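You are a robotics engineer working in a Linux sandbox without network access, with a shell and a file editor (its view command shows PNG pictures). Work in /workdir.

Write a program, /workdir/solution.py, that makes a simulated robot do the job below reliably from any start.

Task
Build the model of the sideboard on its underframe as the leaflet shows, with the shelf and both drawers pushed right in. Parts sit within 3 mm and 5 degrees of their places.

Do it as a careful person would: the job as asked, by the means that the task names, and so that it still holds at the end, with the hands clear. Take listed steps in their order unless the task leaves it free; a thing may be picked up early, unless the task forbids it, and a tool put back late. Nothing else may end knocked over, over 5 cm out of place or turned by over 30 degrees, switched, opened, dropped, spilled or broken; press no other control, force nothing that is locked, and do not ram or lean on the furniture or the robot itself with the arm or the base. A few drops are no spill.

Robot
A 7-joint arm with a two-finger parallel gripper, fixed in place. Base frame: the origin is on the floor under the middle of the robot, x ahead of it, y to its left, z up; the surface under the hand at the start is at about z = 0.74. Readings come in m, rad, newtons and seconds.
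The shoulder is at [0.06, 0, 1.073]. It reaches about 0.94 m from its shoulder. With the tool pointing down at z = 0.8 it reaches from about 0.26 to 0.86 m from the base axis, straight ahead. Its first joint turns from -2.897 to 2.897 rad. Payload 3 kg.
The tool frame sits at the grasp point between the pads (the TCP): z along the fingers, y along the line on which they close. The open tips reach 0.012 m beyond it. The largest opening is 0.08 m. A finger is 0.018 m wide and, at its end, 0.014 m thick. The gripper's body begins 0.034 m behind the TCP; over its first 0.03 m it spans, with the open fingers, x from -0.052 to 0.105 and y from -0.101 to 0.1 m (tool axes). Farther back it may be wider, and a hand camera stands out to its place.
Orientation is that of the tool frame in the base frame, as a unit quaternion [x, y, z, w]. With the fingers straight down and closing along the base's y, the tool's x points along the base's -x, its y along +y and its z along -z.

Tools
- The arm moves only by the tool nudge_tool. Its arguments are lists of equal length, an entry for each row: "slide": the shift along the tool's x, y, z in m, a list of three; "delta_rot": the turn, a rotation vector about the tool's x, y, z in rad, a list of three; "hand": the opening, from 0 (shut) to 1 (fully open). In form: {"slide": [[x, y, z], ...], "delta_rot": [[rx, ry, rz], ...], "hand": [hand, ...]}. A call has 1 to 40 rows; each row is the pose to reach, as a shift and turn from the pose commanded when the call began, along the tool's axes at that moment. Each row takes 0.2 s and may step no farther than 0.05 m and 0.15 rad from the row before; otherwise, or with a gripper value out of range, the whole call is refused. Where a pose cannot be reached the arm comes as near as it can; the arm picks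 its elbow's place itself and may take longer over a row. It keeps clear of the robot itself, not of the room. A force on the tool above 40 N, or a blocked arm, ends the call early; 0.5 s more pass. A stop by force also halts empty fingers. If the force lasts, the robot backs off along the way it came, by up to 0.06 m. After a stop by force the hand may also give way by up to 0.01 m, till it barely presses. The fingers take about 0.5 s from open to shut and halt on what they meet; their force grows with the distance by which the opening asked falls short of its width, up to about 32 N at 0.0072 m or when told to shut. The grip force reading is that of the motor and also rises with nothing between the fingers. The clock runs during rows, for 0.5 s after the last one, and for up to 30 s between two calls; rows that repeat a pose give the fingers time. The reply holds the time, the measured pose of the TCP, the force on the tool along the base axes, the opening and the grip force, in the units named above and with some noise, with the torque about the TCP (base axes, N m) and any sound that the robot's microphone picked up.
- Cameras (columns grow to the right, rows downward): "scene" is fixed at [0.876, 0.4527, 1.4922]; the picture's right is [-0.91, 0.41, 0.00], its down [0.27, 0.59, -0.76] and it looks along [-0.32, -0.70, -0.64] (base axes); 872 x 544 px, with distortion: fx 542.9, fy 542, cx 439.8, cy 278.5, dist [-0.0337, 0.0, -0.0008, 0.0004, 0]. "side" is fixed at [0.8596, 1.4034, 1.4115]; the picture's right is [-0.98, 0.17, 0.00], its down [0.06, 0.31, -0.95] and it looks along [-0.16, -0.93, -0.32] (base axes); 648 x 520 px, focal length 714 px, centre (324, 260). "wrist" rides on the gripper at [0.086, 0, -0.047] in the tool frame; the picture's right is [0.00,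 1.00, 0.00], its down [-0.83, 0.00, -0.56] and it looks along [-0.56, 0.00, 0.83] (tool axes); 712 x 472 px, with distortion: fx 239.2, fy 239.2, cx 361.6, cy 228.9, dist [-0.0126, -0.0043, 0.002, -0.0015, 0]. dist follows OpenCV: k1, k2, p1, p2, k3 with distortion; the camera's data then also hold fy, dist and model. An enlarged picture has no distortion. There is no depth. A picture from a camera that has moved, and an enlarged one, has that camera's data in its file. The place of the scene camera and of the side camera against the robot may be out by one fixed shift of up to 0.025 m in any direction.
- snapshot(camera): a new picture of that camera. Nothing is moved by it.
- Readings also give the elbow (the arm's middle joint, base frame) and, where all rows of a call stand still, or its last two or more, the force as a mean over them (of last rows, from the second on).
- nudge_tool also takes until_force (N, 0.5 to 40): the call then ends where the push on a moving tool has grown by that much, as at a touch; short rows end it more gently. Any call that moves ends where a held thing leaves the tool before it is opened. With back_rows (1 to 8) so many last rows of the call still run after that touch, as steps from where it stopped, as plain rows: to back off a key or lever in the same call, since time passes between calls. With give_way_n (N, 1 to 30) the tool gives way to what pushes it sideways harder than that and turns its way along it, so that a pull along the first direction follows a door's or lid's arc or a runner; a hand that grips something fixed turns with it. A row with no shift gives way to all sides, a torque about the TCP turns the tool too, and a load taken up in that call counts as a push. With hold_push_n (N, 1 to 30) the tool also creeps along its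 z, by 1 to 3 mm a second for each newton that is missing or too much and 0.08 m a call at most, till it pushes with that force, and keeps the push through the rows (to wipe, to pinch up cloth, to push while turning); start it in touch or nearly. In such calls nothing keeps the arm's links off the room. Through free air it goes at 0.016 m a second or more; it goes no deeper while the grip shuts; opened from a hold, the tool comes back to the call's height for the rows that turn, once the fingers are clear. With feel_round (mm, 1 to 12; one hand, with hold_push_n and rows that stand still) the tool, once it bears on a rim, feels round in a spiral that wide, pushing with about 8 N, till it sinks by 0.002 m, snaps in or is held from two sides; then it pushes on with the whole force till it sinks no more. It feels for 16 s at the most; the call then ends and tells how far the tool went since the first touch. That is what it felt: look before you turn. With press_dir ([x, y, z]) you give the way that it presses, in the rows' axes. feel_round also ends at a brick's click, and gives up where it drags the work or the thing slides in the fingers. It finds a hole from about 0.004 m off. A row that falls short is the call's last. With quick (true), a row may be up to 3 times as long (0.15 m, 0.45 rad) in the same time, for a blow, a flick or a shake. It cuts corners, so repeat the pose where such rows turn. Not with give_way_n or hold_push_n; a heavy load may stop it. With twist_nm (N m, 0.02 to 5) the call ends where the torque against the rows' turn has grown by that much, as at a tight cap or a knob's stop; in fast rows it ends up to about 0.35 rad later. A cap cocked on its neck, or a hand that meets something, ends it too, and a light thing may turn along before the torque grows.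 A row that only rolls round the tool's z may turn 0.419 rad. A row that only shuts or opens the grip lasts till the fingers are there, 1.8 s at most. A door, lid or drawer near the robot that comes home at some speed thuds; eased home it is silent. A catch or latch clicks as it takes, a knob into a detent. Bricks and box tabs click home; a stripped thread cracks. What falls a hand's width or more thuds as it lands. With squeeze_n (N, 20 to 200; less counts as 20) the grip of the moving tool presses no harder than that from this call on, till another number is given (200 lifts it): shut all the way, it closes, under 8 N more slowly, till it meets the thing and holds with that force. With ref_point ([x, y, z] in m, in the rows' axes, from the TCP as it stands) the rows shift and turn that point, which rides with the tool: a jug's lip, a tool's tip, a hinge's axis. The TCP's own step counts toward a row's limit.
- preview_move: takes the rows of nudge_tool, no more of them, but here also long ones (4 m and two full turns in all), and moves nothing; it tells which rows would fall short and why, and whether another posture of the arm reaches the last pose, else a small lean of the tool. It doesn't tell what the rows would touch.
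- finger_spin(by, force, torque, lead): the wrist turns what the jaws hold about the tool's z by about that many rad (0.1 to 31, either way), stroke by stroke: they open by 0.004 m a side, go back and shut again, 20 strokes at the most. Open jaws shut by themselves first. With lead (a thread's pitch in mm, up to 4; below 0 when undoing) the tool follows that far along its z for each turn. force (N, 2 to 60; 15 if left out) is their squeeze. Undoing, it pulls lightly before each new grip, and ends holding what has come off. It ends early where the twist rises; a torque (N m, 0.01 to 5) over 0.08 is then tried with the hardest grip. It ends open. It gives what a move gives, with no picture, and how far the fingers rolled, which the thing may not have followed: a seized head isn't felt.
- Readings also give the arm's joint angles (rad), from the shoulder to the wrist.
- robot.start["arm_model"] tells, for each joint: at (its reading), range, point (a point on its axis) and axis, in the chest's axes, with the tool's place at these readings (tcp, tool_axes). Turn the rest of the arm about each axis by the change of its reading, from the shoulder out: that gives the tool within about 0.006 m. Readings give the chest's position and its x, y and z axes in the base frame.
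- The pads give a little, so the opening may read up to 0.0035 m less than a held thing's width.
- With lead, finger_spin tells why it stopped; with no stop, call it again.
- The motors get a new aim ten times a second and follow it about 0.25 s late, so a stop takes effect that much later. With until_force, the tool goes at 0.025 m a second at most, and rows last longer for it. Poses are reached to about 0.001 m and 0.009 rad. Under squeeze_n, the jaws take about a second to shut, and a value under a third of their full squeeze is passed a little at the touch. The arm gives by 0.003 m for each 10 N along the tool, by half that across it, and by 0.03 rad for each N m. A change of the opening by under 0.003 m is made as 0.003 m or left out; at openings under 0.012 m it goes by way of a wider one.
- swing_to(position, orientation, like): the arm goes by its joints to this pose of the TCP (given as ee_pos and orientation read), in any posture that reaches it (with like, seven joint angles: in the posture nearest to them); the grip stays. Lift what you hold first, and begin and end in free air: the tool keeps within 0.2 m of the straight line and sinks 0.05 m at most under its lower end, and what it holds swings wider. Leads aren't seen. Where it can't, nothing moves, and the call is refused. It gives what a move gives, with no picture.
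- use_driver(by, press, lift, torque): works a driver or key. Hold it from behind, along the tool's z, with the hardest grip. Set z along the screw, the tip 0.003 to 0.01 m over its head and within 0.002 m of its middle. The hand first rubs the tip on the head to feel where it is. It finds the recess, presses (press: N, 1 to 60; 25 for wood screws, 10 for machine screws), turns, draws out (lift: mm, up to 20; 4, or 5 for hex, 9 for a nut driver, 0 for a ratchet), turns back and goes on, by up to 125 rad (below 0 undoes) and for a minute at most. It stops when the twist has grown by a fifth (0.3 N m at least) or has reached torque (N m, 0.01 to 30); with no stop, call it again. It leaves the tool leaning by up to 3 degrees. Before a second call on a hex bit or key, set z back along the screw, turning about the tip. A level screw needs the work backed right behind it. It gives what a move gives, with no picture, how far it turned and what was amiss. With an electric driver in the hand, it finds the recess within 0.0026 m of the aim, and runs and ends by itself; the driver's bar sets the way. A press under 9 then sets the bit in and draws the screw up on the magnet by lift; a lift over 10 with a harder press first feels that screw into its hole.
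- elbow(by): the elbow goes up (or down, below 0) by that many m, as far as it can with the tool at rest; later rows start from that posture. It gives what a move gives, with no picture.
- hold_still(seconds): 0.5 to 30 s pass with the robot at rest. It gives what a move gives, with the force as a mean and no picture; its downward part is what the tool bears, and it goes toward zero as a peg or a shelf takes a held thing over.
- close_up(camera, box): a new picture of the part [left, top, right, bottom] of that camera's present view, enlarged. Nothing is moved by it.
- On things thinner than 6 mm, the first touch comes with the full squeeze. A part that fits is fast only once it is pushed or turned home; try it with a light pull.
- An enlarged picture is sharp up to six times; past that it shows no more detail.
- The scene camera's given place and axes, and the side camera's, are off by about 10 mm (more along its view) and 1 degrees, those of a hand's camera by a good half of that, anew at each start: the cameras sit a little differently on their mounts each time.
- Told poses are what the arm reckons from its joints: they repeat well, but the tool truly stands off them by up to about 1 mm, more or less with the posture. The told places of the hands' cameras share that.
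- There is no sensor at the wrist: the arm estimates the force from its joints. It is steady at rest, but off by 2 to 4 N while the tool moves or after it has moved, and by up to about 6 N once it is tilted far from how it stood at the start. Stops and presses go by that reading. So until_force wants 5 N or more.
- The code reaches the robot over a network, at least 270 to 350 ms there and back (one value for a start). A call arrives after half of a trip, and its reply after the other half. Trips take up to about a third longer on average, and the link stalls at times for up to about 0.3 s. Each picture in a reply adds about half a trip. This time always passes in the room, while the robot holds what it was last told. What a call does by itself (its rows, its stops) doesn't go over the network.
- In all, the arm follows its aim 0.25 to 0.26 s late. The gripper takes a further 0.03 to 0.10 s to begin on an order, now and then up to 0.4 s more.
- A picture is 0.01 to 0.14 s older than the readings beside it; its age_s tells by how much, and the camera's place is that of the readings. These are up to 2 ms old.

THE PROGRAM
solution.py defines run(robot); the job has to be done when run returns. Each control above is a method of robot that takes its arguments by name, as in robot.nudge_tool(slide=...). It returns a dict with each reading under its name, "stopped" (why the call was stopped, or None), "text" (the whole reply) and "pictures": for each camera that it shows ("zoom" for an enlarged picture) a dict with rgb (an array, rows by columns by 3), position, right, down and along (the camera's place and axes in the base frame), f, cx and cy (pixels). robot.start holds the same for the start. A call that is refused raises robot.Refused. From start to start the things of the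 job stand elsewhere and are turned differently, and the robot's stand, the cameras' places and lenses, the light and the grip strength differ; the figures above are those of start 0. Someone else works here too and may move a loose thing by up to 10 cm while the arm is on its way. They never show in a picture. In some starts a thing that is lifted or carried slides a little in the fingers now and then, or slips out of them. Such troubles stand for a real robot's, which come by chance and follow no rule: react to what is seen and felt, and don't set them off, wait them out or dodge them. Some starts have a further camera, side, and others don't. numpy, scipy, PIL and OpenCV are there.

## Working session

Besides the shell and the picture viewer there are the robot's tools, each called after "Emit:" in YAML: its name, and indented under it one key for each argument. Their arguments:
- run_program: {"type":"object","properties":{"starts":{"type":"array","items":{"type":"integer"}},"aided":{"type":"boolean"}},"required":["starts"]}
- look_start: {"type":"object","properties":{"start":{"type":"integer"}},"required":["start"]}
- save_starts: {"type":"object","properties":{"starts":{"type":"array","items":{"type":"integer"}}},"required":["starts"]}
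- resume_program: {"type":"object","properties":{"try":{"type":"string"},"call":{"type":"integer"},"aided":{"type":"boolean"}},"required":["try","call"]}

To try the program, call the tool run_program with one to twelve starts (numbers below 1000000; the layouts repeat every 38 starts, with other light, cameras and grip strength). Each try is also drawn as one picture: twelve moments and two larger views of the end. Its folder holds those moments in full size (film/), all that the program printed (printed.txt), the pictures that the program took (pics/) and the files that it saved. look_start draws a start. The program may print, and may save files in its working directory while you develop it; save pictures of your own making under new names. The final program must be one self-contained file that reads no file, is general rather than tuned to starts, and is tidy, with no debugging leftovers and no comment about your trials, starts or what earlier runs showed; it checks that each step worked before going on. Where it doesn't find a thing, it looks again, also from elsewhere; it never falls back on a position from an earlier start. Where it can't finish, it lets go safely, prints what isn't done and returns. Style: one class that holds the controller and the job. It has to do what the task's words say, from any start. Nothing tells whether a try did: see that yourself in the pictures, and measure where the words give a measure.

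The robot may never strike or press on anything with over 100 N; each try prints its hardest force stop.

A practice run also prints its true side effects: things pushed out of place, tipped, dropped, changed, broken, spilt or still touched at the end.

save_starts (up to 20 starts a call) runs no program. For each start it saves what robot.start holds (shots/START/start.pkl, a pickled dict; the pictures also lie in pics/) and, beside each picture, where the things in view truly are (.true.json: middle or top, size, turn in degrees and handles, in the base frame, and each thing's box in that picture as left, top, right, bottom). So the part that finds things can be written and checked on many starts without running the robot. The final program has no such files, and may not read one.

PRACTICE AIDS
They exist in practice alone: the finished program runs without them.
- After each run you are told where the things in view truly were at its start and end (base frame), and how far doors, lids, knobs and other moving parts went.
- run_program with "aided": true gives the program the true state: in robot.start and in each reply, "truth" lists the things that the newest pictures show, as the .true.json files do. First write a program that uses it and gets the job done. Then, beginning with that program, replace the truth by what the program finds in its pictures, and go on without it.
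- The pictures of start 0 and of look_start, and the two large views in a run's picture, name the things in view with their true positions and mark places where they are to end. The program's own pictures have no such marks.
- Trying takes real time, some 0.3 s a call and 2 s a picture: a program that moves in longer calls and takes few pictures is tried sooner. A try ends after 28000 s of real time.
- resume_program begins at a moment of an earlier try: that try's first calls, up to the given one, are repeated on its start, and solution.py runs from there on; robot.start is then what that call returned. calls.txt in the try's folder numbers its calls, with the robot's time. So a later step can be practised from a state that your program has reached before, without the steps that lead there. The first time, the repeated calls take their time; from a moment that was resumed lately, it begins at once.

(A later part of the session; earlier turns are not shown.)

Emit:
run_program:
  starts: [1,0]

```text
start 1: the program ran to its end; ended at 88 s after 25 calls; force stops 0; side effects: none; picture: runs/010_start1/film.png
truly, at the start (base frame, m): model underframe middle [0.552, -0.007, 0.762], turned -87.0 degrees; bottom board middle [0.41, 0.226, 0.746], turned -92.0 degrees; top board middle [0.34, 0.195, 0.746], turned -90.0 degrees; bottom board middle [0.42, -0.233, 0.746], turned 86.0 degrees; top board middle [0.315, -0.184, 0.745], turned 83.0 degrees; upright middle [0.555, 0.395, 0.801], turned 174.0 degrees; upright middle [0.59, 0.391, 0.801], turned 174.0 degrees; grooved upright middle [0.485, 0.402, 0.801], turned 174.0 degrees; grooved upright middle [0.52, 0.398, 0.801], turned 174.0 degrees; upright middle [0.625, 0.388, 0.801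], turned 174.0 degrees; wide back panel middle [0.603, -0.383, 0.795], turned -101.0 degrees; narrow back panel middle [0.637, -0.389, 0.795], turned -101.0 degrees; narrow back panel middle [0.672, -0.396, 0.795], turned -101.0 degrees; wide back panel middle [0.706, -0.403, 0.795], turned -101.0 degrees; striped model door middle [0.534, -0.37, 0.795], turned -101.0 degrees; striped model door middle [0.568, -0.376, 0.795], turned -101.0 degrees
truly, at the end (base frame, m): model underframe middle [0.552, -0.007, 0.762], turned -87.0 degrees; bottom board middle [0.41, 0.226, 0.746], turned -92.0 degrees; top board middle [0.34, 0.195, 0.746], turned -90.0 degrees; bottom board middle [0.461, -0.307, 0.746], turned 88.0 degrees; top board middle [0.315, -0.184, 0.745], turned 83.0 degrees; upright middle [0.555, 0.395, 0.801], turned 174.0 degrees; upright middle [0.59, 0.391, 0.801], turned 174.0 degrees; grooved upright middle [0.485, 0.402, 0.801], turned 174.0 degrees; grooved upright middle [0.52, 0.398, 0.801], turned 174.0 degrees; upright middle [0.625, 0.388, 0.801], turned 174.0 degrees; wide back panel middle [0.603, -0.383, 0.795], turned -101.0 degrees; narrow back panel middle [0.637, -0.389, 0.795], turned -101.0 degrees; narrow back panel middle [0.672, -0.396, 0.795], turned -101.0 degrees; wide back panel middle [0.706, -0.403, 0.795], turned -101.0 degrees; striped model door middle [0.534, -0.37, 0.795], turned -101.0 degrees; striped model door middle [0.568, -0.376, 0.795], turned -101.0 degrees
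ine 965, in board
    s.sight(seat,np.array([side*0.04,-np.sign(seat[1,3])*0.04,0.04]),None)
    ~~~~~~~^^^^^^^^^^^^^^^^^^^^^^^^^^^^^^^^^^^^^^^^^^^^^^^^^^^^^^^^^^^^^^^
  File "solution.py", line 864, in sight
    self.measure_hold(view)
    ~~~~~~~~~~~~~~~~~^^^^^^
  File "solution.py", line 932, in measure_hold
    h = s.hold; r = super().measure_hold(view, *a, **k)
                    ~~~~~~~~~~~~~~~~~~~~^^^^^^^^^^^^^^^
  File "solution.py", line 807, in measure_hold
    shape = SHAPES[self.held.kind]
                   ^^^^^^^^^^^^^^
AttributeError: 'NoneType' object has no attribute 'kind'

start 0: the program ran to its end; ended at 150 s after 49 calls; force stops 0; side effects: none; picture: runs/010_start0/film.png
truly, at the start (base frame, m): model underframe middle [0.464, -0.271, 0.762], turned 49.0 degrees; bottom board middle [0.548, -0.023, 0.746], turned -136.0 degrees; top board middle [0.483, 0.018, 0.746], turned -137.0 degrees; bottom board middle [0.23, -0.359, 0.746], turned 48.0 degrees; top board middle [0.189, -0.275, 0.746], turned -132.0 degrees; upright middle [0.835, -0.076, 0.801], turned 156.0 degrees; upright middle [0.867, -0.09, 0.801], turned 156.0 degrees; grooved upright middle [0.771, -0.048, 0.801], turned 156.0 degrees; grooved upright middle [0.803, -0.062, 0.801], turned 156.0 degrees; upright middle [0.899, -0.105, 0.801], turned 156.0 degrees; wide back panel middle [0.269, -0.612, 0.795], turned -157.0 degrees; narrow back panel middle [0.282, -0.644, 0.795], turned -157.0 degrees; narrow back panel middle [0.296, -0.676, 0.795], turned -157.0 degrees; wide back panel middle [0.31, -0.708, 0.795], turned -157.0 degrees; striped model door middle [0.241, -0.547, 0.795], turned -157.0 degrees; striped model door middle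 [0.255, -0.58, 0.795], turned -157.0 degrees
truly, at the end (base frame, m): model underframe middle [0.464, -0.271, 0.762], turned 49.0 degrees; bottom board middle [0.548, -0.023, 0.746], turned -136.0 degrees; top board middle [0.483, 0.018, 0.746], turned -137.0 degrees; bottom board middle [0.23, -0.359, 0.746], turned 48.0 degrees; top board middle [0.188, -0.274, 0.746], turned -132.0 degrees; upright middle [0.835, -0.076, 0.801], turned 156.0 degrees; upright middle [0.867, -0.09, 0.801], turned 156.0 degrees; grooved upright middle [0.771, -0.048, 0.801], turned 156.0 degrees; grooved upright middle [0.803, -0.062, 0.801], turned 156.0 degrees; upright middle [0.899, -0.105, 0.801], turned 156.0 degrees; wide back panel middle [0.269, -0.612, 0.795], turned -157.0 degrees; narrow back panel middle [0.282, -0.644, 0.795], turned -157.0 degrees; narrow back panel middle [0.296, -0.676, 0.795], turned -157.0 degrees; wide back panel middle [0.31, -0.708, 0.795], turned -157.0 degrees; striped model door middle [0.241, -0.547, 0.795], turned -157.0 degrees; striped model door middle [0.255, -0.58, 0.795], turned -157.0 degrees
```

```bash
cd /workdir; ls; wc -l src/*; cat src/10_geom.py src/15_arm.py src/20_shapes.py
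```

```text
build.py
calan.pkl
cals.pkl
dev.py
dim.py
mont.py
old
pics
q.py
runs
shots
solution.py
src
start0
t_cal.py
t_find.py
truth.py
v
x
   56 src/10_geom.py
   68 src/15_arm.py
   96 src/20_shapes.py
   48 src/25_kit.py
  151 src/30_vision.py
  161 src/35_find.py
  209 src/50_robot.py
   94 src/60_handle.py
   73 src/90_dev.py
  956 total
import itertools
from types import SimpleNamespace

import cv2
import numpy as np
from scipy import fft
from scipy.ndimage import gaussian_filter
from scipy.optimize import least_squares
from scipy.spatial.transform import Rotation

MM = 0.001
EYE = np.eye(4)


# ---------------------------------------------------------------- poses (4 x 4 matrices)

def pose(position=(0, 0, 0), turn=(0, 0, 0)):
    """A pose from a position and a rotation vector or matrix."""
    turn = np.asarray(turn, float)
    result = np.eye(4)
    result[:3, :3] = turn if turn.ndim == 2 else Rotation.from_rotvec(turn).as_matrix()
    result[:3, 3] = position
    return result


def flat(x, y, z=0.0, yaw=0.0):
    return pose((x, y, z), (0, 0, yaw))


def inv(a):
    return pose(-a[:3, :3].T @ a[:3, 3], a[:3, :3].T)


def apply(a, points):
    return np.asarray(points, float) @ a[:3, :3].T + a[:3, 3]


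def shifted(a, by):
    return pose(a[:3, 3] + by, a[:3, :3])


def rotvec(a):
    return Rotation.from_matrix(a[:3, :3]).as_rotvec()


def yaw_of(a):
    return np.arctan2(a[1, 0], a[0, 0])


def wrap(angle):
    return (angle + np.pi) % (2 * np.pi) - np.pi


def norm(v, axis=-1):
    return np.linalg.norm(v, axis=axis)

# ---------------------------------------------------------------- the arm and its hand

SHOULDER = np.array([0.06, 0.0, 1.073])
DOWN = np.diag([-1.0, 1.0, -1.0])
UP = np.array([0.0, 0.0, 1.0])
CAMERA_MOUNT = pose((0.0858, 0.0, -0.0479), Rotation.from_euler("zy", (np.pi / 2, -0.5974)).as_matrix())
TABLE_HEIGHT = 0.74
WIDEST = 0.08
ROW_SHIFT, ROW_TURN, ROWS = 0.045, 0.14, 40
TWIST_LIMITS = (-2.07, 3.64)
ARM_LENGTH = 0.7194


def to_polar(tool):
    """Bearing and distance from the shoulder, height, twist of the hand and its lean."""
    x, y = tool[:2, 3] - SHOULDER[:2]
    bearing = np.arctan2(y, x)
    turn = flat(0, 0, 0, -bearing)[:3, :3] @ tool[:3, :3]
    axis = np.cross(-UP, turn[:, 2])
    lean = axis / max(norm(axis), 1e-9) * np.arctan2(norm(axis), -turn[2, 2])
    middle = np.mean(TWIST_LIMITS)
    twist = middle + wrap(yaw_of(pose(turn=-lean)[:3, :3] @ turn @ DOWN) - middle)
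    return np.array([bearing, np.hypot(x, y), tool[2, 3], twist, lean[0], lean[1]])


def from_polar(bearing, radius, height, twist=0.0, lean_x=0.0, lean_y=0.0):
    """The tool pose; with no twist and lean it points down, its camera toward the robot."""
    return (flat(*SHOULDER[:2], 0, bearing) @ pose((radius, 0, height), (lean_x, lean_y, 0))
            @ flat(0, 0, 0, twist) @ pose(turn=DOWN))


def stretch(tool):
    """How far the wrist is from the shoulder at this tool pose."""
    to_hand = tool[:3, 3] - 0.207 * tool[:3, 2] - SHOULDER
    along = to_hand @ tool[:3, 2]
    return np.hypot(along, np.sqrt(to_hand @ to_hand - along ** 2) - 0.088)


def rows_between(start, end, shift=ROW_SHIFT, turn=ROW_TURN):
    """Poses on the straight way from start to end."""
    way, spin = end[:3, 3] - start[:3, 3], rotvec(inv(start) @ end)
    count = int(np.ceil(max(norm(way) / shift, norm(spin) / turn, 1e-6)))
    return [shifted(start @ pose(turn=spin * part), way * part) for part in np.arange(1, count + 1) / count]


def rows_around(start, end):
    """Poses on the way round the robot from one set of polar values to another."""
    change = np.abs(end - start)
    way = np.hypot(change[0] * max(start[1], end[1]), norm(change[1:3]))
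    spin = np.hypot(abs((end - start)[[0, 3]].sum()), norm(change[4:])) + change[0] * max(norm(start[4:]), norm(end[4:]))
    count = int(np.ceil(max(way / ROW_SHIFT, spin / ROW_TURN, 1e-6)))
    return [from_polar(*(start + (end - start) * part)) for part in np.arange(1, count + 1) / count]


def hand_boxes(opening):
    """Boxes round the fingers, the body, the camera and the wrist, in the tool frame."""
    half = opening / MM / 2
    fingers = [box(width, (side * half, side * (half + thickness)), span) for side in (-1, 1)
               for width, thickness, span in ((18, 14, (-8, 12)), (21, 20, (-20, -8)), (21, 27, (-34, -20)))]
    return np.array(fingers + [box(63, 202, (-100, -34)), box((-52, -30), 60, (-105, -55)),
                               box((30, 105), 30, (-85, -34)), box(96, 96, (-260, -100))])


def grip_at(x, y, z, yaw=0.0, lean=0.0):
    """A tool pose in a part's frame (mm): with no yaw it closes along y, its camera toward -x."""
    return flat(x * MM, y * MM, z * MM, yaw) @ pose(turn=DOWN) @ pose(turn=(0, lean, 0))



# ---------------------------------------------------------------- shapes

def box(x, y, z):
    """A box from its spans in mm; a single number is a span about zero."""
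    spans = [(-s / 2, s / 2) if np.isscalar(s) else sorted(s) for s in (x, y, z)]
    return np.array(spans, float).T * MM


def about(middle, size):
    return middle - size / 2, middle + size / 2


def make_shape(solids, cuts=(), rings=()):
    """Points on the edges of a solid made of boxes, and boxes that fill it."""
    ticks = [np.unique(np.round([b[:, k] for b in list(solids) + list(cuts)], 6)) for k in range(3)]
    middles = np.stack(np.meshgrid(*[(t[1:] + t[:-1]) / 2 for t in ticks], indexing="ij"), -1)
    full = np.zeros(middles.shape[:3], bool)
    for boxes, value in ((solids, True), (cuts, False)):
        for low, high in boxes:
            full[((middles > low) & (middles < high)).all(-1)] = value
    padded = np.pad(full, 1)
    points, along, outward, weight = [], [], [], []
    for axis in range(3):
        a, b = (axis + 1) % 3, (axis + 2) % 3
        cells = padded.transpose(a, b, axis).astype(int)
        for i, j in np.ndindex(len(ticks[a]), len(ticks[b])):
            around = cells[i:i + 2, j:j + 2].reshape(4, -1)
            sides = np.array([[1, 1, -1, -1], [1, -1, 1, -1]]) @ around * (around.sum(0) % 2)
            begin = 0
            for side, run in itertools.groupby(map(tuple, sides.T)):
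                end = begin + len(list(run))
                if any(side):
                    low, high = ticks[axis][begin - 1], ticks[axis][end - 1]
                    length = (high - low) / MM
                    count = int(np.ceil(length / (2.0 if length < 30 else 4.0)))
                    inset = min(1.3, length / 2) * MM
                    for value in np.linspace(low + inset, high - inset, count):
                        points.append(np.roll([value, ticks[a][i], ticks[b][j]], axis))
                        along.append(np.eye(3)[axis])
                        outward.append(np.roll([0, *side], axis))
                        weight.append(1.0 if around[:, begin].sum() == 1 else 0.4)
                begin = end
    for x, y, z, radius in rings:
        for angle in np.linspace(0, 2 * np.pi, 10, endpoint=False):
            c, s = np.cos(angle), np.sin(angle)
            points.append(np.array([x + radius * c, y + radius * s, z]) * MM)
            along.append([-s, c, 0])
            outward.append([0, 0, 1])
            weight.append(1.0)
    boxes = []
    while full.any():
        low = np.argwhere(full)[0]
        high = low + 1
        for axis in range(3):
            while high[axis] < full.shape[axis] and full[tuple(map(slice, low, high + np.eye(3, dtype=int)[axis]))].all():
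                high[axis] += 1
        full[tuple(map(slice, low, high))] = False
        boxes.append([[ticks[k][corner[k]] for k in range(3)] for corner in (low, high)])
    return SimpleNamespace(points=np.array(points), along=np.array(along, float), weight=np.array(weight),
                           outward=np.array(outward, float), solids=[(EYE, np.array(boxes))],
                           hull=np.array([[t[0] for t in ticks], [t[-1] for t in ticks]]))


def placed(shape, where):
    """The solids of a shape at a pose."""
    return [(where @ at, boxes) for at, boxes in shape.solids]


def join(members):
    """One shape from pairs of shape and pose."""
    def turned(name):
        return np.vstack([getattr(shape, name) @ at[:3, :3].T for shape, at in members])
    points = np.vstack([apply(at, shape.points) for shape, at in members])
    return SimpleNamespace(points=points, hull=np.array([points.min(0), points.max(0)]),
                           along=turned("along"), outward=turned("outward"),
                           weight=np.concatenate([shape.weight for shape, _ in members]),
                           solids=[solid for shape, at in members for solid in placed(shape, at)])

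def clearance(solids, obstacles, far=0.05):
    """A lower bound of the distance between two sets of solids; below zero they overlap."""
    def unpack(group):
        return (np.vstack([apply(at, boxes.mean(1)) for at, boxes in group]),
                np.vstack([np.repeat(at[None, :3, :3], len(boxes), 0) for at, boxes in group]).transpose(0, 2, 1),
                np.vstack([(boxes[:, 1] - boxes[:, 0]) / 2 for _, boxes in group]))
    (middle_a, axes_a, half_a), (middle_b, axes_b, half_b) = unpack(solids), unpack(obstacles)
    outside = np.abs(np.einsum("abk,bjk->abj", middle_a[:, None] - middle_b, axes_b)) - half_b
    a, b = np.nonzero(norm(np.maximum(outside, 0)) - norm(half_a)[:, None] < far)
    crossed = np.cross(axes_a[a, :, None], axes_b[b, None]).reshape(-1, 9, 3)
    ways = np.hstack([axes_a[a], axes_b[b], crossed / np.maximum(norm(crossed), 1e-3)[..., None]])
    gaps = np.abs(np.einsum("nwk,nk->nw", ways, middle_a[a] - middle_b[b]))
    for axes, half in ((axes_a[a], half_a[a]), (axes_b[b], half_b[b])):
        gaps -= np.einsum("nwj,nj->nw", np.abs(ways @ axes.transpose(0, 2, 1)), half)
    return min(gaps.max(1).min(initial=far), far) if len(a) else far
```

```bash
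cd /workdir; cat src/25_kit.py src/30_vision.py
```

```text
# ---------------------------------------------------------------- the kit (mm)
# The model's x runs along it, its y to the back. Plates have their thickness along their own x.

STATIONS = (-163, -78, 0, 78, 163)
BAYS = [(a + b) / 2 for a, b in zip(STATIONS, STATIONS[1:])]
RACK_SLOTS = [-87.5 + 35 * k for k in range(6)]
MORTISES = [box(about(x, 7.7), 16.7, (0, 11)) for x in STATIONS]
UPRIGHT = [box(7, 89.5, (10.5, 96.5))] + [box(7, about(y, 16), (0, 107)) for y in (-22.5, 22.5)]
LEAFLET_SLOPE = pose(turn=(np.pi / 3, 0, 0))
HALF_TURN = flat(0, 0, 0, np.pi)


def rack_shape(slot):
    return make_shape([box(200, 100, (0, 30))], [box(about(x, slot), 100, (8, 30)) for x in RACK_SLOTS])


SHAPES = {
    "underframe": make_shape([box(300, about(y, 14), (24, 36)) for y in (-22.5, 22.5)]
                             + [box(about(x, 18), 84, (0, 24)) for x in (-135, 135)],
                             rings=[(x, y, 44, 1.8) for x in (-120, 120) for y in (-22.5, 22.5)]),
    "bottom board": make_shape([box(342, 44.6, (0, 11))], MORTISES + [box(319, (13.3, 19.0), (5, 11))],
                               [(x, 0, 11, 3.35) for x in (-120, 120)]),
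    "top board": make_shape([box(348, 44.6, (0, 11))], MORTISES),
    "upright": make_shape(UPRIGHT),
    "grooved upright": make_shape(UPRIGHT, [box((-3.5, -1.1), 89.5, (50.5, 56.5))]),
    "wide panel": make_shape([box(5, 76.6, (0, 94))]),
    "narrow panel": make_shape([box(5, 69.5, (0, 94))]),
    "door": make_shape([box(5, 77, (0, 94))]),
    "shelf": make_shape([box(5, 74.4, (0, 80.5))]),
    "drawer": make_shape([box(69.8, 80, (0, 38.7))], [box(61.8, (-35, 36), (3, 38.7))]),
    "upright rack": rack_shape(8.4),
    "panel rack": rack_shape(6.4),
    "leaflet": join([(make_shape([box(420, (6, 306), (-2, 0)), box((8, 191), (30, 80), (0, 0.3))]), LEAFLET_SLOPE)]),
}
# Heights of the edges by which a thing is found from above.
LEVELS = {"underframe": (36,), "bottom board": (11,), "top board": (11,), "drawer": (38.7,), "upright rack": (30, 104.5, 115),
          "panel rack": (30, 102), "leaflet": (5, 26, 69, 265)}
RACK_CONTENTS = {
    "upright rack": ["grooved upright"] * 2 + ["upright"] * 3 + ["shelf"],
    "panel rack": ["door", "door", "wide panel", "narrow panel", "narrow panel", "wide panel"],
}


def in_slot(index):
    """Where a plate stands in a rack."""
    return flat(RACK_SLOTS[index] * MM, 0, 8 * MM)



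# ---------------------------------------------------------------- pictures

EDGE_CONTRAST = 0.07
PIXEL_NOISE = 1.0


def project(view, points):
    """Pixels of base-frame points; points behind the camera land far outside."""
    local = (points - view.pose[:3, 3]) @ view.pose[:3, :3]
    depth = np.maximum(local[..., 2], 1e-3)
    x, y = local[..., 0] / depth, local[..., 1] / depth
    r2 = x * x + y * y
    k1, k2, p1, p2 = view.dist[:4]
    gain = np.where(r2 < 3.6, 1 + k1 * r2 + k2 * r2 * r2, 50.0)
    u = x * gain + 2 * p1 * x * y + p2 * (r2 + 2 * x * x)
    v = y * gain + p1 * (r2 + 2 * y * y) + 2 * p2 * x * y
    return np.stack([view.fx * u + view.cx, view.fy * v + view.cy], -1)


def in_picture(view, pixels, margin=3):
    rows, cols = view.image.shape[:2]
    return ((pixels[..., 0] > margin) & (pixels[..., 0] < cols - 1 - margin)
            & (pixels[..., 1] > margin) & (pixels[..., 1] < rows - 1 - margin))


def sample(image, pixels):
    grid = pixels.reshape(len(pixels), -1, 2).astype(np.float32)
    values = cv2.remap(image, grid, None, cv2.INTER_LINEAR, borderMode=cv2.BORDER_REPLICATE)
    return values.reshape(pixels.shape[:-1] + image.shape[2:])


def hidden(eye, points, solids, margin=0.0):
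    """Which points do the solids, pairs of pose and boxes, hide from the eye?"""
    result = np.zeros(len(points), bool)
    for where, boxes in solids:
        origin = (eye - where[:3, 3]) @ where[:3, :3]
        rays = (points - eye) @ where[:3, :3]
        rays[np.abs(rays) < 1e-9] = 1e-9
        grown = boxes + np.array([[-margin], [margin]])
        hull = np.array([[grown[:, 0].min(0), grown[:, 1].max(0)]])
        chosen = np.flatnonzero(~result)
        for group in (hull, grown):
            t = (group[None] - origin) / rays[chosen, None, None]
            enter, leave = t.min(2).max(2), t.max(2).min(2)
            chosen = chosen[((enter < leave) & (enter < 1) & (leave > 0)).any(1)]
        result[chosen] = True
    return result


def visible_edges(view, shape, where, others):
    """The edge points of a shape that this view shows."""
    points = apply(where, shape.points)
    index = np.flatnonzero(in_picture(view, project(view, points)))
    eye = view.pose[:3, 3]
    lifted = apply(where, shape.points[index] + 0.1 * MM * shape.outward[index])
    index = index[~hidden(eye, lifted, placed(shape, where))]
    index = index[~hidden(eye, points[index], view.hand)]
    return index[~hidden(eye, points[index], others, -0.2 * MM)]


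def edge_profiles(view, shape, where, index, reach, taps):
    """Edge strength across each edge point, and how its pixel offset follows the pose.

    The pose changes by a shift and a turn along the shape's own axes.
    """
    points, along = shape.points[index], shape.along[index]
    probes = np.stack([points, points + MM * along] + [points + MM * e for e in np.eye(3)])
    pixels = project(view, apply(where, probes))
    tangent = pixels[1] - pixels[0]
    normal = tangent[:, ::-1] * (1, -1) / (norm(tangent)[:, None] + 1e-9)
    slope = np.einsum("knj,nj->nk", pixels[2:] - pixels[0], normal) / MM
    jacobian = np.hstack([slope, np.cross(points, slope)])
    step = np.maximum(reach(jacobian) / taps, 0.6)
    across = np.arange(-taps - 2, taps + 3)[None, None, :, None] * (step[:, None] * normal)[:, None, None]
    lengthwise = np.linspace(-0.8, 0.8, 5)[None, :, None, None] * tangent[:, None, None]
    colour = sample(view.image, pixels[0][:, None, None] + lengthwise + across).mean(1)
    level = cv2.blur(colour.mean(2), (7, 1))[:, 1:-1]
    strength = norm(colour[:, 2:] - colour[:, :-2]) / (level + 25)
    strength *= (norm(tangent) > 0.35 * norm(slope) * MM)[:, None]
    return strength, jacobian, step


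def edge_peaks(strength):
    """Clearness (0 to 1) and exact place of each peak of the profiles."""
    left, mid, right = strength[:, :-2], strength[:, 1:-1], strength[:, 2:]
    peak = (mid > left) & (mid >= right)
    clear = peak * mid ** 2 / (mid ** 2 + EDGE_CONTRAST ** 2)
    place = np.where(peak, 0.5 * (right - left) / np.maximum(2 * mid - left - right, 1e-9), 0)
    return clear, place + np.arange(mid.shape[1]) - mid.shape[1] // 2


def search_pose(views, shape, where, others, ranges, cells=6):
    """The pose on a grid of the given half ranges whose edges the pictures support best."""
    ranges = np.asarray(ranges, float)
    axes = [np.linspace(-r, r, 2 * cells + 1) if r else [0.0] for r in ranges]
    grid = np.array(list(itertools.product(*axes)))
    score = np.zeros(len(grid))
    taps = 4 * cells
    for view in views:
        index = visible_edges(view, shape, where, others)
        index = index[::1 + len(index) // 400]
        if not len(index):
            continue
        strength, jacobian, step = edge_profiles(view, shape, where, index, lambda j: np.abs(j) @ ranges, taps)
        clear = edge_peaks(strength)[0].astype(np.float32)
        clear = cv2.GaussianBlur(cv2.dilate(clear, np.ones((1, 3))), (5, 1), 1.0)
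        place = np.rint((jacobian / step[:, None]) @ grid.T).astype(int) + taps
        score += shape.weight[index] @ np.take_along_axis(clear, np.clip(place, 0, 2 * taps), 1)
    score *= 1 - 0.01 * ((grid / np.maximum(ranges, 1e-9)) ** 2).sum(1)
    best = grid[np.argmax(score)]
    return where @ pose(best[:3], best[3:])


def fit_pose(views, shape, where, others, spread, expected=None):
    """Refine a pose till the shape's edges lie on those in the pictures.

    spread is how far each freedom is likely to be from the expected pose. The result tells
    the pose, the share of edges that were met and the uncertainty left in each freedom.
    """
    spread = np.maximum(spread, 1e-7)
    expected = where if expected is None else expected
    seen = [(view, visible_edges(view, shape, where, others)) for view in views]
    seen = [(view, index) for view, index in seen if len(index)]
    result = SimpleNamespace(pose=where, support=0.0, count=0, doubt=spread)
    if not seen:
        return result
    weight = np.concatenate([shape.weight[index] for _, index in seen])
    for width in (3.0, 2.0, 1.3, 1.0):
        parts = [edge_profiles(view, shape, where, index, lambda j: np.full(len(j), 7.0), 7) for view, index in seen]
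        strength, jacobian, _ = (np.concatenate(p) for p in zip(*parts))
        clear, place = edge_peaks(strength)
        off = inv(expected) @ where
        off = np.r_[off[:3, 3], rotvec(off)]
        change = np.zeros(6)
        rows = np.arange(len(clear))
        for _ in range(4):
            miss = place - (jacobian @ change)[:, None]
            trust = clear * np.exp(-0.5 * (miss / width) ** 2)
            pick = trust.argmax(1)
            trust = trust[rows, pick] * weight / PIXEL_NOISE ** 2
            normal = (jacobian.T * trust) @ jacobian + np.diag(spread ** -2.0)
            change = np.linalg.solve(normal, jacobian.T @ (trust * place[rows, pick]) - off / spread ** 2)
        where = where @ pose(change[:3], change[3:])
    met = clear[rows, pick] * (np.abs(miss[rows, pick]) < 1.2)
    result.pose, result.count = where, len(met)
    result.support = float(met @ weight / weight.sum())
    result.doubt = np.sqrt(np.diag(np.linalg.inv(normal)))
    result.detail = (seen, place[rows, pick], jacobian, trust)  #DEV
    return result
```

```bash
cd /workdir; cat src/35_find.py src/50_robot.py
```

```text
def make_view(picture, opening, correction):
    """A picture of the wrist camera, with the tool's pose and what the hand hides."""
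    axes = np.stack([picture["right"], picture["down"], picture["along"]], 1)
    told = pose(picture["position"], Rotation.from_matrix(axes).as_matrix())
    tool = told @ inv(CAMERA_MOUNT)
    return SimpleNamespace(image=cv2.GaussianBlur(picture["rgb"].astype(np.float32), (0, 0), 0.6),
                           told=told, pose=told @ correction, tool=tool, hand=[(tool, hand_boxes(opening)[:7])],
                           fx=picture["f"], fy=picture.get("fy", picture["f"]), cx=picture["cx"], cy=picture["cy"],
                           dist=np.array(picture.get("dist", np.zeros(5)), float))


def rays_of(view, pixels):
    """Directions in the camera's frame, one unit deep, of these pixels."""
    matrix = np.array([[view.fx, 0, view.cx], [0, view.fy, view.cy], [0, 0, 1]])
    plane = cv2.undistortPointsIter(np.asarray(pixels, float).reshape(-1, 1, 2), matrix, view.dist, None, None, (3, 30, 1e-9))
    return np.c_[plane[:, 0], np.ones(len(plane))]


def level_grid(middle, reach, cell, height):
    """A square of points at one height; the first index runs along x, the second along y."""
    ticks = np.arange(-reach, reach, cell)
    return np.stack(np.meshgrid(middle[0] + ticks, middle[1] + ticks, [height], indexing="ij"), -1)[:, :, 0].astype(np.float32)


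def top_view(view, grid):
    """The picture as if all that it shows lay on the grid, and where that is in sight."""
    rows, cols = view.image.shape[:2]
    coarse = np.stack(np.meshgrid(np.arange(4, cols, 8), np.arange(4, rows, 8)), -1)
    covered = hidden(view.pose[:3, 3], apply(view.pose, 0.2 * rays_of(view, coarse)), view.hand, 2 * MM)
    covered = cv2.resize(covered.reshape(coarse.shape[:2]).astype(np.float32), (cols, rows))
    pixels = project(view, grid).astype(np.float32)
    return sample(view.image, pixels), in_picture(view, pixels) & (sample(covered, pixels) < 0.1)


def blueness(colour):
    return np.log((colour[..., 2] + 12) / (colour[..., 0] + 12))


def match_specks(views, middle, height, search):
    """Marks on the table top that several views show: their number, the view's and the pixel."""
    cell, half = 1.25 * MM, 12
    grid = level_grid(middle, 0.55, cell, height)
    steps = int(search / cell)
    tops = [top_view(view, grid) for view in views]
    table = np.percentile(np.concatenate([blueness(image)[seen][::50] for image, seen in tops]), 85)
    maps = []
    for view, (image, seen) in zip(views, tops):
        bare = (blueness(cv2.blur(image, (5, 5))) > table - 0.3).astype(np.uint8)
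        bare = cv2.morphologyEx(bare, cv2.MORPH_CLOSE, np.ones((7, 7)))
        bare &= seen & (norm(grid[..., :2] - view.pose[:2, 3]) < 1.1 * (view.pose[2, 3] - height))
        grey = np.log(image.mean(-1) + 10)
        maps.append((cv2.GaussianBlur(grey, (0, 0), 1) - cv2.GaussianBlur(grey, (0, 0), 4), cv2.erode(bare, np.ones((2 * half + 3,) * 2))))
    border = half + steps + 1
    unused = np.pad(np.ones(np.array(grid.shape[:2]) - 2 * border, np.uint8), border)
    found, number = [], 0
    for marks, bare in maps:
        corners = cv2.goodFeaturesToTrack(marks, 70, 0.05, 14, mask=bare & unused, blockSize=9)
        for j, i in ([] if corners is None else corners[:, 0].astype(int)):
            unused[i - half:i + half, j - half:j + half] = 0
            patch = marks[i - half:i + half + 1, j - half:j + half + 1]
            sightings = []
            for index, (other, other_bare) in enumerate(maps):
                if other_bare[i, j]:
                    window = other[i - half - steps:i + half + steps + 1, j - half - steps:j + half + steps + 1]
                    peak = best_match(cv2.matchTemplate(window, patch, cv2.TM_CCOEFF_NORMED))
                    if peak is not None:
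                        sightings.append((number, index, *project(views[index], grid[i, j] + np.r_[peak - steps, 0] * cell)))
            if len(sightings) > 1:
                found, number = found + sightings, number + 1
    return np.array(found).reshape(-1, 4)


def best_match(scores):
    """Row and column of a clear, round peak, to a fraction of a cell."""
    _, top, _, (j, i) = cv2.minMaxLoc(scores)
    if top < 0.72 or not (0 < i < len(scores) - 1 and 0 < j < len(scores) - 1):
        return None
    s = scores[i - 1:i + 2, j - 1:j + 2]
    mixed = (s[0, 0] + s[2, 2] - s[0, 2] - s[2, 0]) / 4
    curve = np.array([[s[0, 1] - 2 * top + s[2, 1], mixed], [mixed, s[1, 0] - 2 * top + s[1, 2]]])
    if np.linalg.eigvalsh(curve)[1] > -0.03:
        return None
    return (i, j) - np.linalg.solve(curve, [(s[2, 1] - s[0, 1]) / 2, (s[1, 2] - s[1, 0]) / 2])


def calibrate(views, middle):
    """How the wrist camera sits on its mount, the table's height and the number of marks that agree.

    The answer is the one with which all views put each mark of the table top at the same place.
    """
    values = np.r_[np.zeros(6), TABLE_HEIGHT]
    told = np.array([view.told for view in views])
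    agreeing = 0
    for search in (28 * MM, 6 * MM, 3 * MM):
        found = match_specks(views, middle, values[6], search)
        if len(found) < 30:
            break
        mark, index = found[:, :2].T.astype(int)
        rays = rays_of(views[0], found[:, 2:])

        def misses(trial):
            cameras = (told @ pose(trial[:3], trial[3:6]))[index]
            way = np.einsum("nij,nj->ni", cameras[:, :3, :3], rays)
            above = cameras[:, 2, 3:] - trial[6]
            spots = cameras[:, :2, 3] - way[:, :2] * above / way[:, 2:]
            means = np.stack([np.bincount(mark, column) for column in spots.T], 1) / np.bincount(mark)[:, None]
            return np.r_[((spots - means[mark]) * 0.3 / above).ravel(), np.full(60, trial[6] - TABLE_HEIGHT)] / MM

        for scale in (search / MM / 6, 0.4):
            values = least_squares(misses, values, loss="cauchy", f_scale=scale, x_scale=MM).x
        agreeing = int((np.abs(misses(values)[:2 * len(mark)]) < 0.5).sum() // 2)
        for view in views:
            view.pose = view.told @ pose(values[:3], values[3:6])
    return pose(values[:3], values[3:6]), values[6], agreeing


def level_edges(views, grid):
    """The edges that the views agree on at the grid's height, as complex numbers of twice their angle."""
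    total, count = np.zeros(grid.shape[:2], np.complex64), np.full(grid.shape[:2], 0.6, np.float32)
    for view in views:
        image, seen = top_view(view, grid)
        along_x, along_y = cv2.Sobel(image, -1, 0, 1) / 4, cv2.Sobel(image, -1, 1, 0) / 4
        edges = ((along_x + 1j * along_y) ** 2).sum(-1)
        faint = (2 * EDGE_CONTRAST * (cv2.blur(image.mean(-1), (5, 5)) + 25)) ** 2
        weight = seen / (1 + (norm(grid - view.pose[:3, 3]) / 0.6) ** 4)
        total += weight * edges / (np.abs(edges) + faint)
        count += weight
    return gaussian_filter(total / count, 0.8)


def likely_poses(views, shape, base, levels, middle, reach, turn, count=10):
    """Poses that differ from base by a shift and a turn on the table and suit the edges at these levels."""
    points, along = apply(base, shape.points) - [*base[:2, 3], 0], shape.along @ base[:3, :3].T
    radius = norm(points[:, :2]).max()
    cell = max(2 * MM, radius / 70)
    layers = []
    for level in levels:
        grid = level_grid(middle, (fft.next_fast_len(int(2 * (reach + radius) / cell)) - 0.5) * cell / 2, cell, level)
        chosen = (np.abs(points[:, 2] - level) < 4 * MM) & (np.abs(along[:, 2]) < 0.9)
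        layers.append((fft.fft2(level_edges(views, grid)), points[chosen, 0] + 1j * points[chosen, 1],
                       -np.exp(2j * np.arctan2(along[chosen, 1], along[chosen, 0]))))
    best, best_yaw = np.full(grid.shape[:2], -np.inf), np.zeros(grid.shape[:2])
    for yaw in np.arange(0, turn, min(2.5 * cell / radius, 0.08)):
        spectrum = 0
        for edges, spots, angles in layers:
            pattern = np.zeros(edges.shape, np.complex64)
            cells = spots * np.exp(1j * yaw) / cell
            np.add.at(pattern, (np.rint(cells.real).astype(int), np.rint(cells.imag).astype(int)), angles * np.exp(2j * yaw))
            spectrum = spectrum + edges * fft.fft2(pattern).conj()
        score = fft.ifft2(spectrum).real
        best_yaw[score > best] = yaw
        best = np.maximum(best, score)
    best[norm(grid[..., :2] - middle[:2]) > reach] = -np.inf
    poses = []
    for _ in range(count):
        peak = np.unravel_index(best.argmax(), best.shape)
        poses.append(flat(*grid[peak][:2], 0, best_yaw[peak]) @ shifted(base, [*-base[:2, 3], 0]))
        best[norm(grid[..., :2] - grid[peak][:2]) < radius / 6] = -np.inf
    return poses


# ---------------------------------------------------------------- the job

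LYING = np.array([5 * MM, 5 * MM, 0.3 * MM, 0.002, 0.002, 0.1])
ROBOT_COLUMN = (EYE, np.array([box((-150, 170), 280, (0, 1200))]))


class Stuck(Exception):
    """The job can't go on."""


class Lost(Exception):
    """The part is no longer in the fingers."""


class Sideboard:
    """Drives the arm and builds the model."""

    def __init__(self, robot):
        self.robot = robot
        self.reply = robot.start
        self.offset = np.zeros(3)
        self.offsets = []
        self.aim = self.tool()
        self.aim_doubt = 1.0
        self.opening = WIDEST
        self.correction = EYE
        self.lens = make_view(robot.start["pictures"]["wrist"], WIDEST, EYE)
        self.table = TABLE_HEIGHT
        self.things = []
        self.model = None
        self.held = None
        self.hold = EYE

    # ------------------------------------------------------------ moving

    def tool(self):
        """The measured pose of the tool, in the frame in which the wrist camera is told."""
        return pose(self.reply["ee_pos"] + self.offset, Rotation.from_quat(self.reply["orientation"]).as_matrix())

    def send(self, rows, free=True, **options):
        """Go through these poses; tells whether the arm got to the last one.

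        Rows count from the commanded pose, which is never told, so it is reckoned along and
        drawn toward the readings whenever the tool stands free.
        """
        while rows:
            steps = list(itertools.takewhile(lambda step: norm(rotvec(step)) < 2.9, (inv(self.aim) @ row for row in rows[:ROWS])))
            self.reply = self.robot.nudge_tool(slide=[step[:3, 3].tolist() for step in steps],
                                               delta_rot=[rotvec(step).tolist() for step in steps],
                                               hand=[self.opening / WIDEST] * len(steps), **options)
            self.aim, rows = rows[len(steps) - 1], rows[len(steps):]
            miss = inv(self.aim) @ self.tool()
            if self.reply["stopped"] or norm(miss[:3, 3]) > 0.012 or norm(rotvec(miss)) > 0.06:
                self.aim, self.aim_doubt = self.tool(), 1.0
                return False
            if free:
                way = max(norm(step[:3, 3]) for step in steps)
                shift_doubt = self.aim_doubt * (1 + (way / 0.08) ** 2)
                self.aim = self.aim @ pose(miss[:3, 3] * shift_doubt / (1 + shift_doubt),
                                           rotvec(miss) * self.aim_doubt / (1 + self.aim_doubt))
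                self.aim_doubt = self.aim_doubt / (1 + self.aim_doubt) + 0.002
        return True

    def line(self, goal, step=0.02, rest=1, **options):
        return self.send(rows_between(self.aim, goal, step) + [goal] * rest, **options)

    def set_hand(self, opening, **options):
        self.opening = float(np.clip(opening, 0, WIDEST))
        self.send([self.aim], free=False, **options)

    def moving_solids(self, tools, opening=None, hold=None):
        """The hand, and the part in it, at each of these tool poses."""
        boxes = hand_boxes(max(self.opening, self.reply["gripper_width"]) if opening is None else opening)
        solids = [(tool, boxes) for tool in tools]
        if self.held and opening is None:
            solids += [(tool @ self.hold, SHAPES[self.held.kind].hull[None]) for tool in tools]
        return solids

    def stands(self, thing, without=()):
        return not any(thing is other for other in (self.held, *without))

    def solids(self, *without):
        """All that stands on the table."""
        return [solid for thing in self.things if self.stands(thing, without) for solid in placed(SHAPES[thing.kind], thing.pose)]

    def obstacles(self, *without):
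        return self.solids(*without) + [ROBOT_COLUMN, (flat(0, 0, self.table), np.array([box(3000, 3000, (-100, 0))]))]

    def travel(self, goal):
        """Go up, round the robot clear of all things, and down to the goal."""
        start, end = to_polar(self.aim), to_polar(goal)
        obstacles = self.obstacles()
        if norm(goal[:3, 3] - self.aim[:3, 3]) > 0.15:
            obstacles.append((flat(0, 0, self.table), np.array([box(3000, 3000, (0, 70))])))
        best = None
        for height, radius in itertools.product(max(start[2], end[2]) + np.array([0, 0.03, 0.06, 0.1, 0.15, 0.2, 0.27]), (None, 0.5, 0.42)):
            stops = [np.r_[p[0], r or p[1], height, p[3:]] for p, r in ((start, None), (start, radius), (end, radius), (end, None))]
            rows = [row for a, b in zip(stops, stops[1:]) if np.any(a != b) for row in rows_around(a, b)]
            room = clearance(self.moving_solids(rows or [goal]), obstacles)
            if best is None or room > best[0] + 2 * MM:
                best = room, from_polar(*stops[0]), rows
            if room > 0.015:
                break
        _, raised, rows = best
        rise = rows_between(self.aim, raised, 0.03) + [raised] if raised[2, 3] > self.aim[2, 3] + MM else []
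        rows = rise + rows
        rows += rows_between(rows[-1] if rows else self.aim, goal, 0.03)
        return self.send(rows + [goal])

    # ------------------------------------------------------------ seeing

    def look(self, points=None):
        """A view from the wrist, enlarged to these points if any are given."""
        reply = None
        if points is not None:
            view = self.lens
            view.pose = self.tool() @ CAMERA_MOUNT @ self.correction
            size = np.array(view.image.shape[1::-1])
            pixels = project(view, points)
            pixels = pixels[in_picture(view, pixels)]
            if len(pixels):
                low, high = pixels.min(0), pixels.max(0)
                half = size / 2 * np.clip(((high - low + 30) / size).max(), 0.17, 1)
                middle = np.clip((low + high) / 2, half, size - half)
                if half[0] < 0.42 * size[0]:
                    reply = self.robot.close_up(camera="wrist", box=np.r_[middle - half, middle + half].astype(int).tolist())
        reply = reply or self.robot.snapshot(camera="wrist")
        view = make_view(next(iter(reply["pictures"].values())), self.reply["gripper_width"], self.correction)
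        self.offsets.append(view.tool[:3, 3] - self.reply["ee_pos"])
        change = np.median(self.offsets[-9:], 0) - self.offset
        self.offset, self.aim = self.offset + change, shifted(self.aim, change)
        if self.held:
            view.hand += placed(SHAPES[self.held.kind], view.tool @ self.hold)
        return view

    def add(self, kind, where, base=None, seat=None):
        self.things.append(SimpleNamespace(kind=kind, pose=where, base=base, seat=seat))
        return self.things[-1]

    def all_of(self, kind):
        return [thing for thing in self.things if thing.kind == kind]

    def members(self, base):
        return [thing for thing in self.things if thing.base is base]

    def whole(self, base):
        """The shape of a thing with all that sits in it."""
        return join([(SHAPES[base.kind], EYE)] + [(SHAPES[part.kind], inv(base.pose) @ part.pose) for part in self.members(base)])

    def shift_whole(self, base, where):
        change = where @ inv(base.pose)
        for thing in [base] + self.members(base):
            thing.pose = change @ thing.pose

    def find(self, views, shape, levels, middle, reach, without=(), two_ways=True, base=None):
        """Places on the table for a shape, clear of the known things and of each other, the best first."""
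        base = flat(0, 0, self.table) if base is None else base
        others = self.solids(*without)
        taken = [(thing.pose, SHAPES[thing.kind].hull[None]) for thing in self.things if self.stands(thing, without)] + [ROBOT_COLUMN]
        fits, seen = [], []
        for guess in likely_poses(views, shape, base, self.table + np.array(levels) * MM, middle, reach, np.pi if two_ways else 2 * np.pi):
            if clearance([(guess, shape.hull[None])], taken) > -8 * MM:
                guess = search_pose(views, shape, guess, others, (5 * MM, 5 * MM, 0, 0, 0, 0.04), 4)
                fits += [fit_pose(views, shape, guess @ turn, others, LYING) for turn in (EYE, HALF_TURN)[:1 + two_ways]]
        for fit in sorted(fits, key=lambda fit: -fit.support):
            if fit.count > 40 and clearance([(fit.pose, shape.hull[None])], taken) > -8 * MM:
                seen.append(fit)
                taken.append((fit.pose, shape.hull[None]))
        return seen

    def survey(self):
        """Look over the table, learn how the camera sits, and find the kit."""
        scene = self.robot.start["pictures"]["scene"]
        spot = scene["position"] + scene["along"] * (self.table - scene["position"][2]) / scene["along"][2]
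        bearing = np.arctan2(*(spot - SHOULDER)[1::-1])
        middle = from_polar(bearing, 0.45, self.table)[:3, 3]
        side = 1 if to_polar(self.aim)[0] > bearing else -1
        self.line(shifted(self.aim, UP * (1.1 - self.aim[2, 3])), 0.04, 0)
        tours = ([(0.65 * side, 0.38, 1.08), (0.55 * side, 0.54, 1.1, 0.9 * side), (0.1 * side, 0.52, 1.08, 1.7), (0, 0.42, 1.1, 3.0, 0, -0.3),
                  (0, 0.36, 1.04), (-0.1 * side, 0.52, 1.08, -1.5), (-0.55 * side, 0.54, 1.1, -0.9 * side), (-0.65 * side, 0.38, 1.08)],
                 [(-side, 0.5, 1.06, 0.8), (-0.3 * side, 0.45, 1.03, 0.5), (0.3 * side, 0.45, 1.03, -0.5), (side, 0.5, 1.06, -0.8)])
        views = []
        for tour in tours:
            for turn, *rest in tour:
                self.travel(from_polar(bearing + turn, *rest))
                views.append(self.look())
            self.correction, self.table, marks = calibrate(views, middle)
            if marks > 60 and self.find_kit(views, middle):
                return
        raise Stuck("the kit was not found on the table")

    def find_kit(self, views, middle):
        self.things = []
        for kind, number, least in (("bottom board", 2, 0.7), ("top board", 2, 0.7), ("underframe", 1, 0.65), ("upright rack", 1, 0.55),
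                                    ("panel rack", 1, 0.55), ("drawer", 2, 0.62), ("leaflet", 1, 0.6)):
            contents = RACK_CONTENTS.get(kind, [])
            shape = join([(SHAPES[kind], EYE)] + [(SHAPES[name], in_slot(k)) for k, name in enumerate(contents)])
            fits = self.find(views, shape, LEVELS[kind], middle, 0.65, two_ways=kind not in ("upright rack", "leaflet"))[:number]
            if len(fits) < number or fits[-1].support < least:
                return False
            for fit in fits:
                if kind == "underframe" and fit.pose[:3, 1] @ (fit.pose[:3, 3] - SHOULDER) < 0:
                    fit.pose = fit.pose @ HALF_TURN
                base = self.add(kind, fit.pose)
                for k, name in enumerate(contents):
                    self.add(name, fit.pose @ in_slot(k), base, in_slot(k))
        self.model = self.all_of("underframe")[0]
        return True
```

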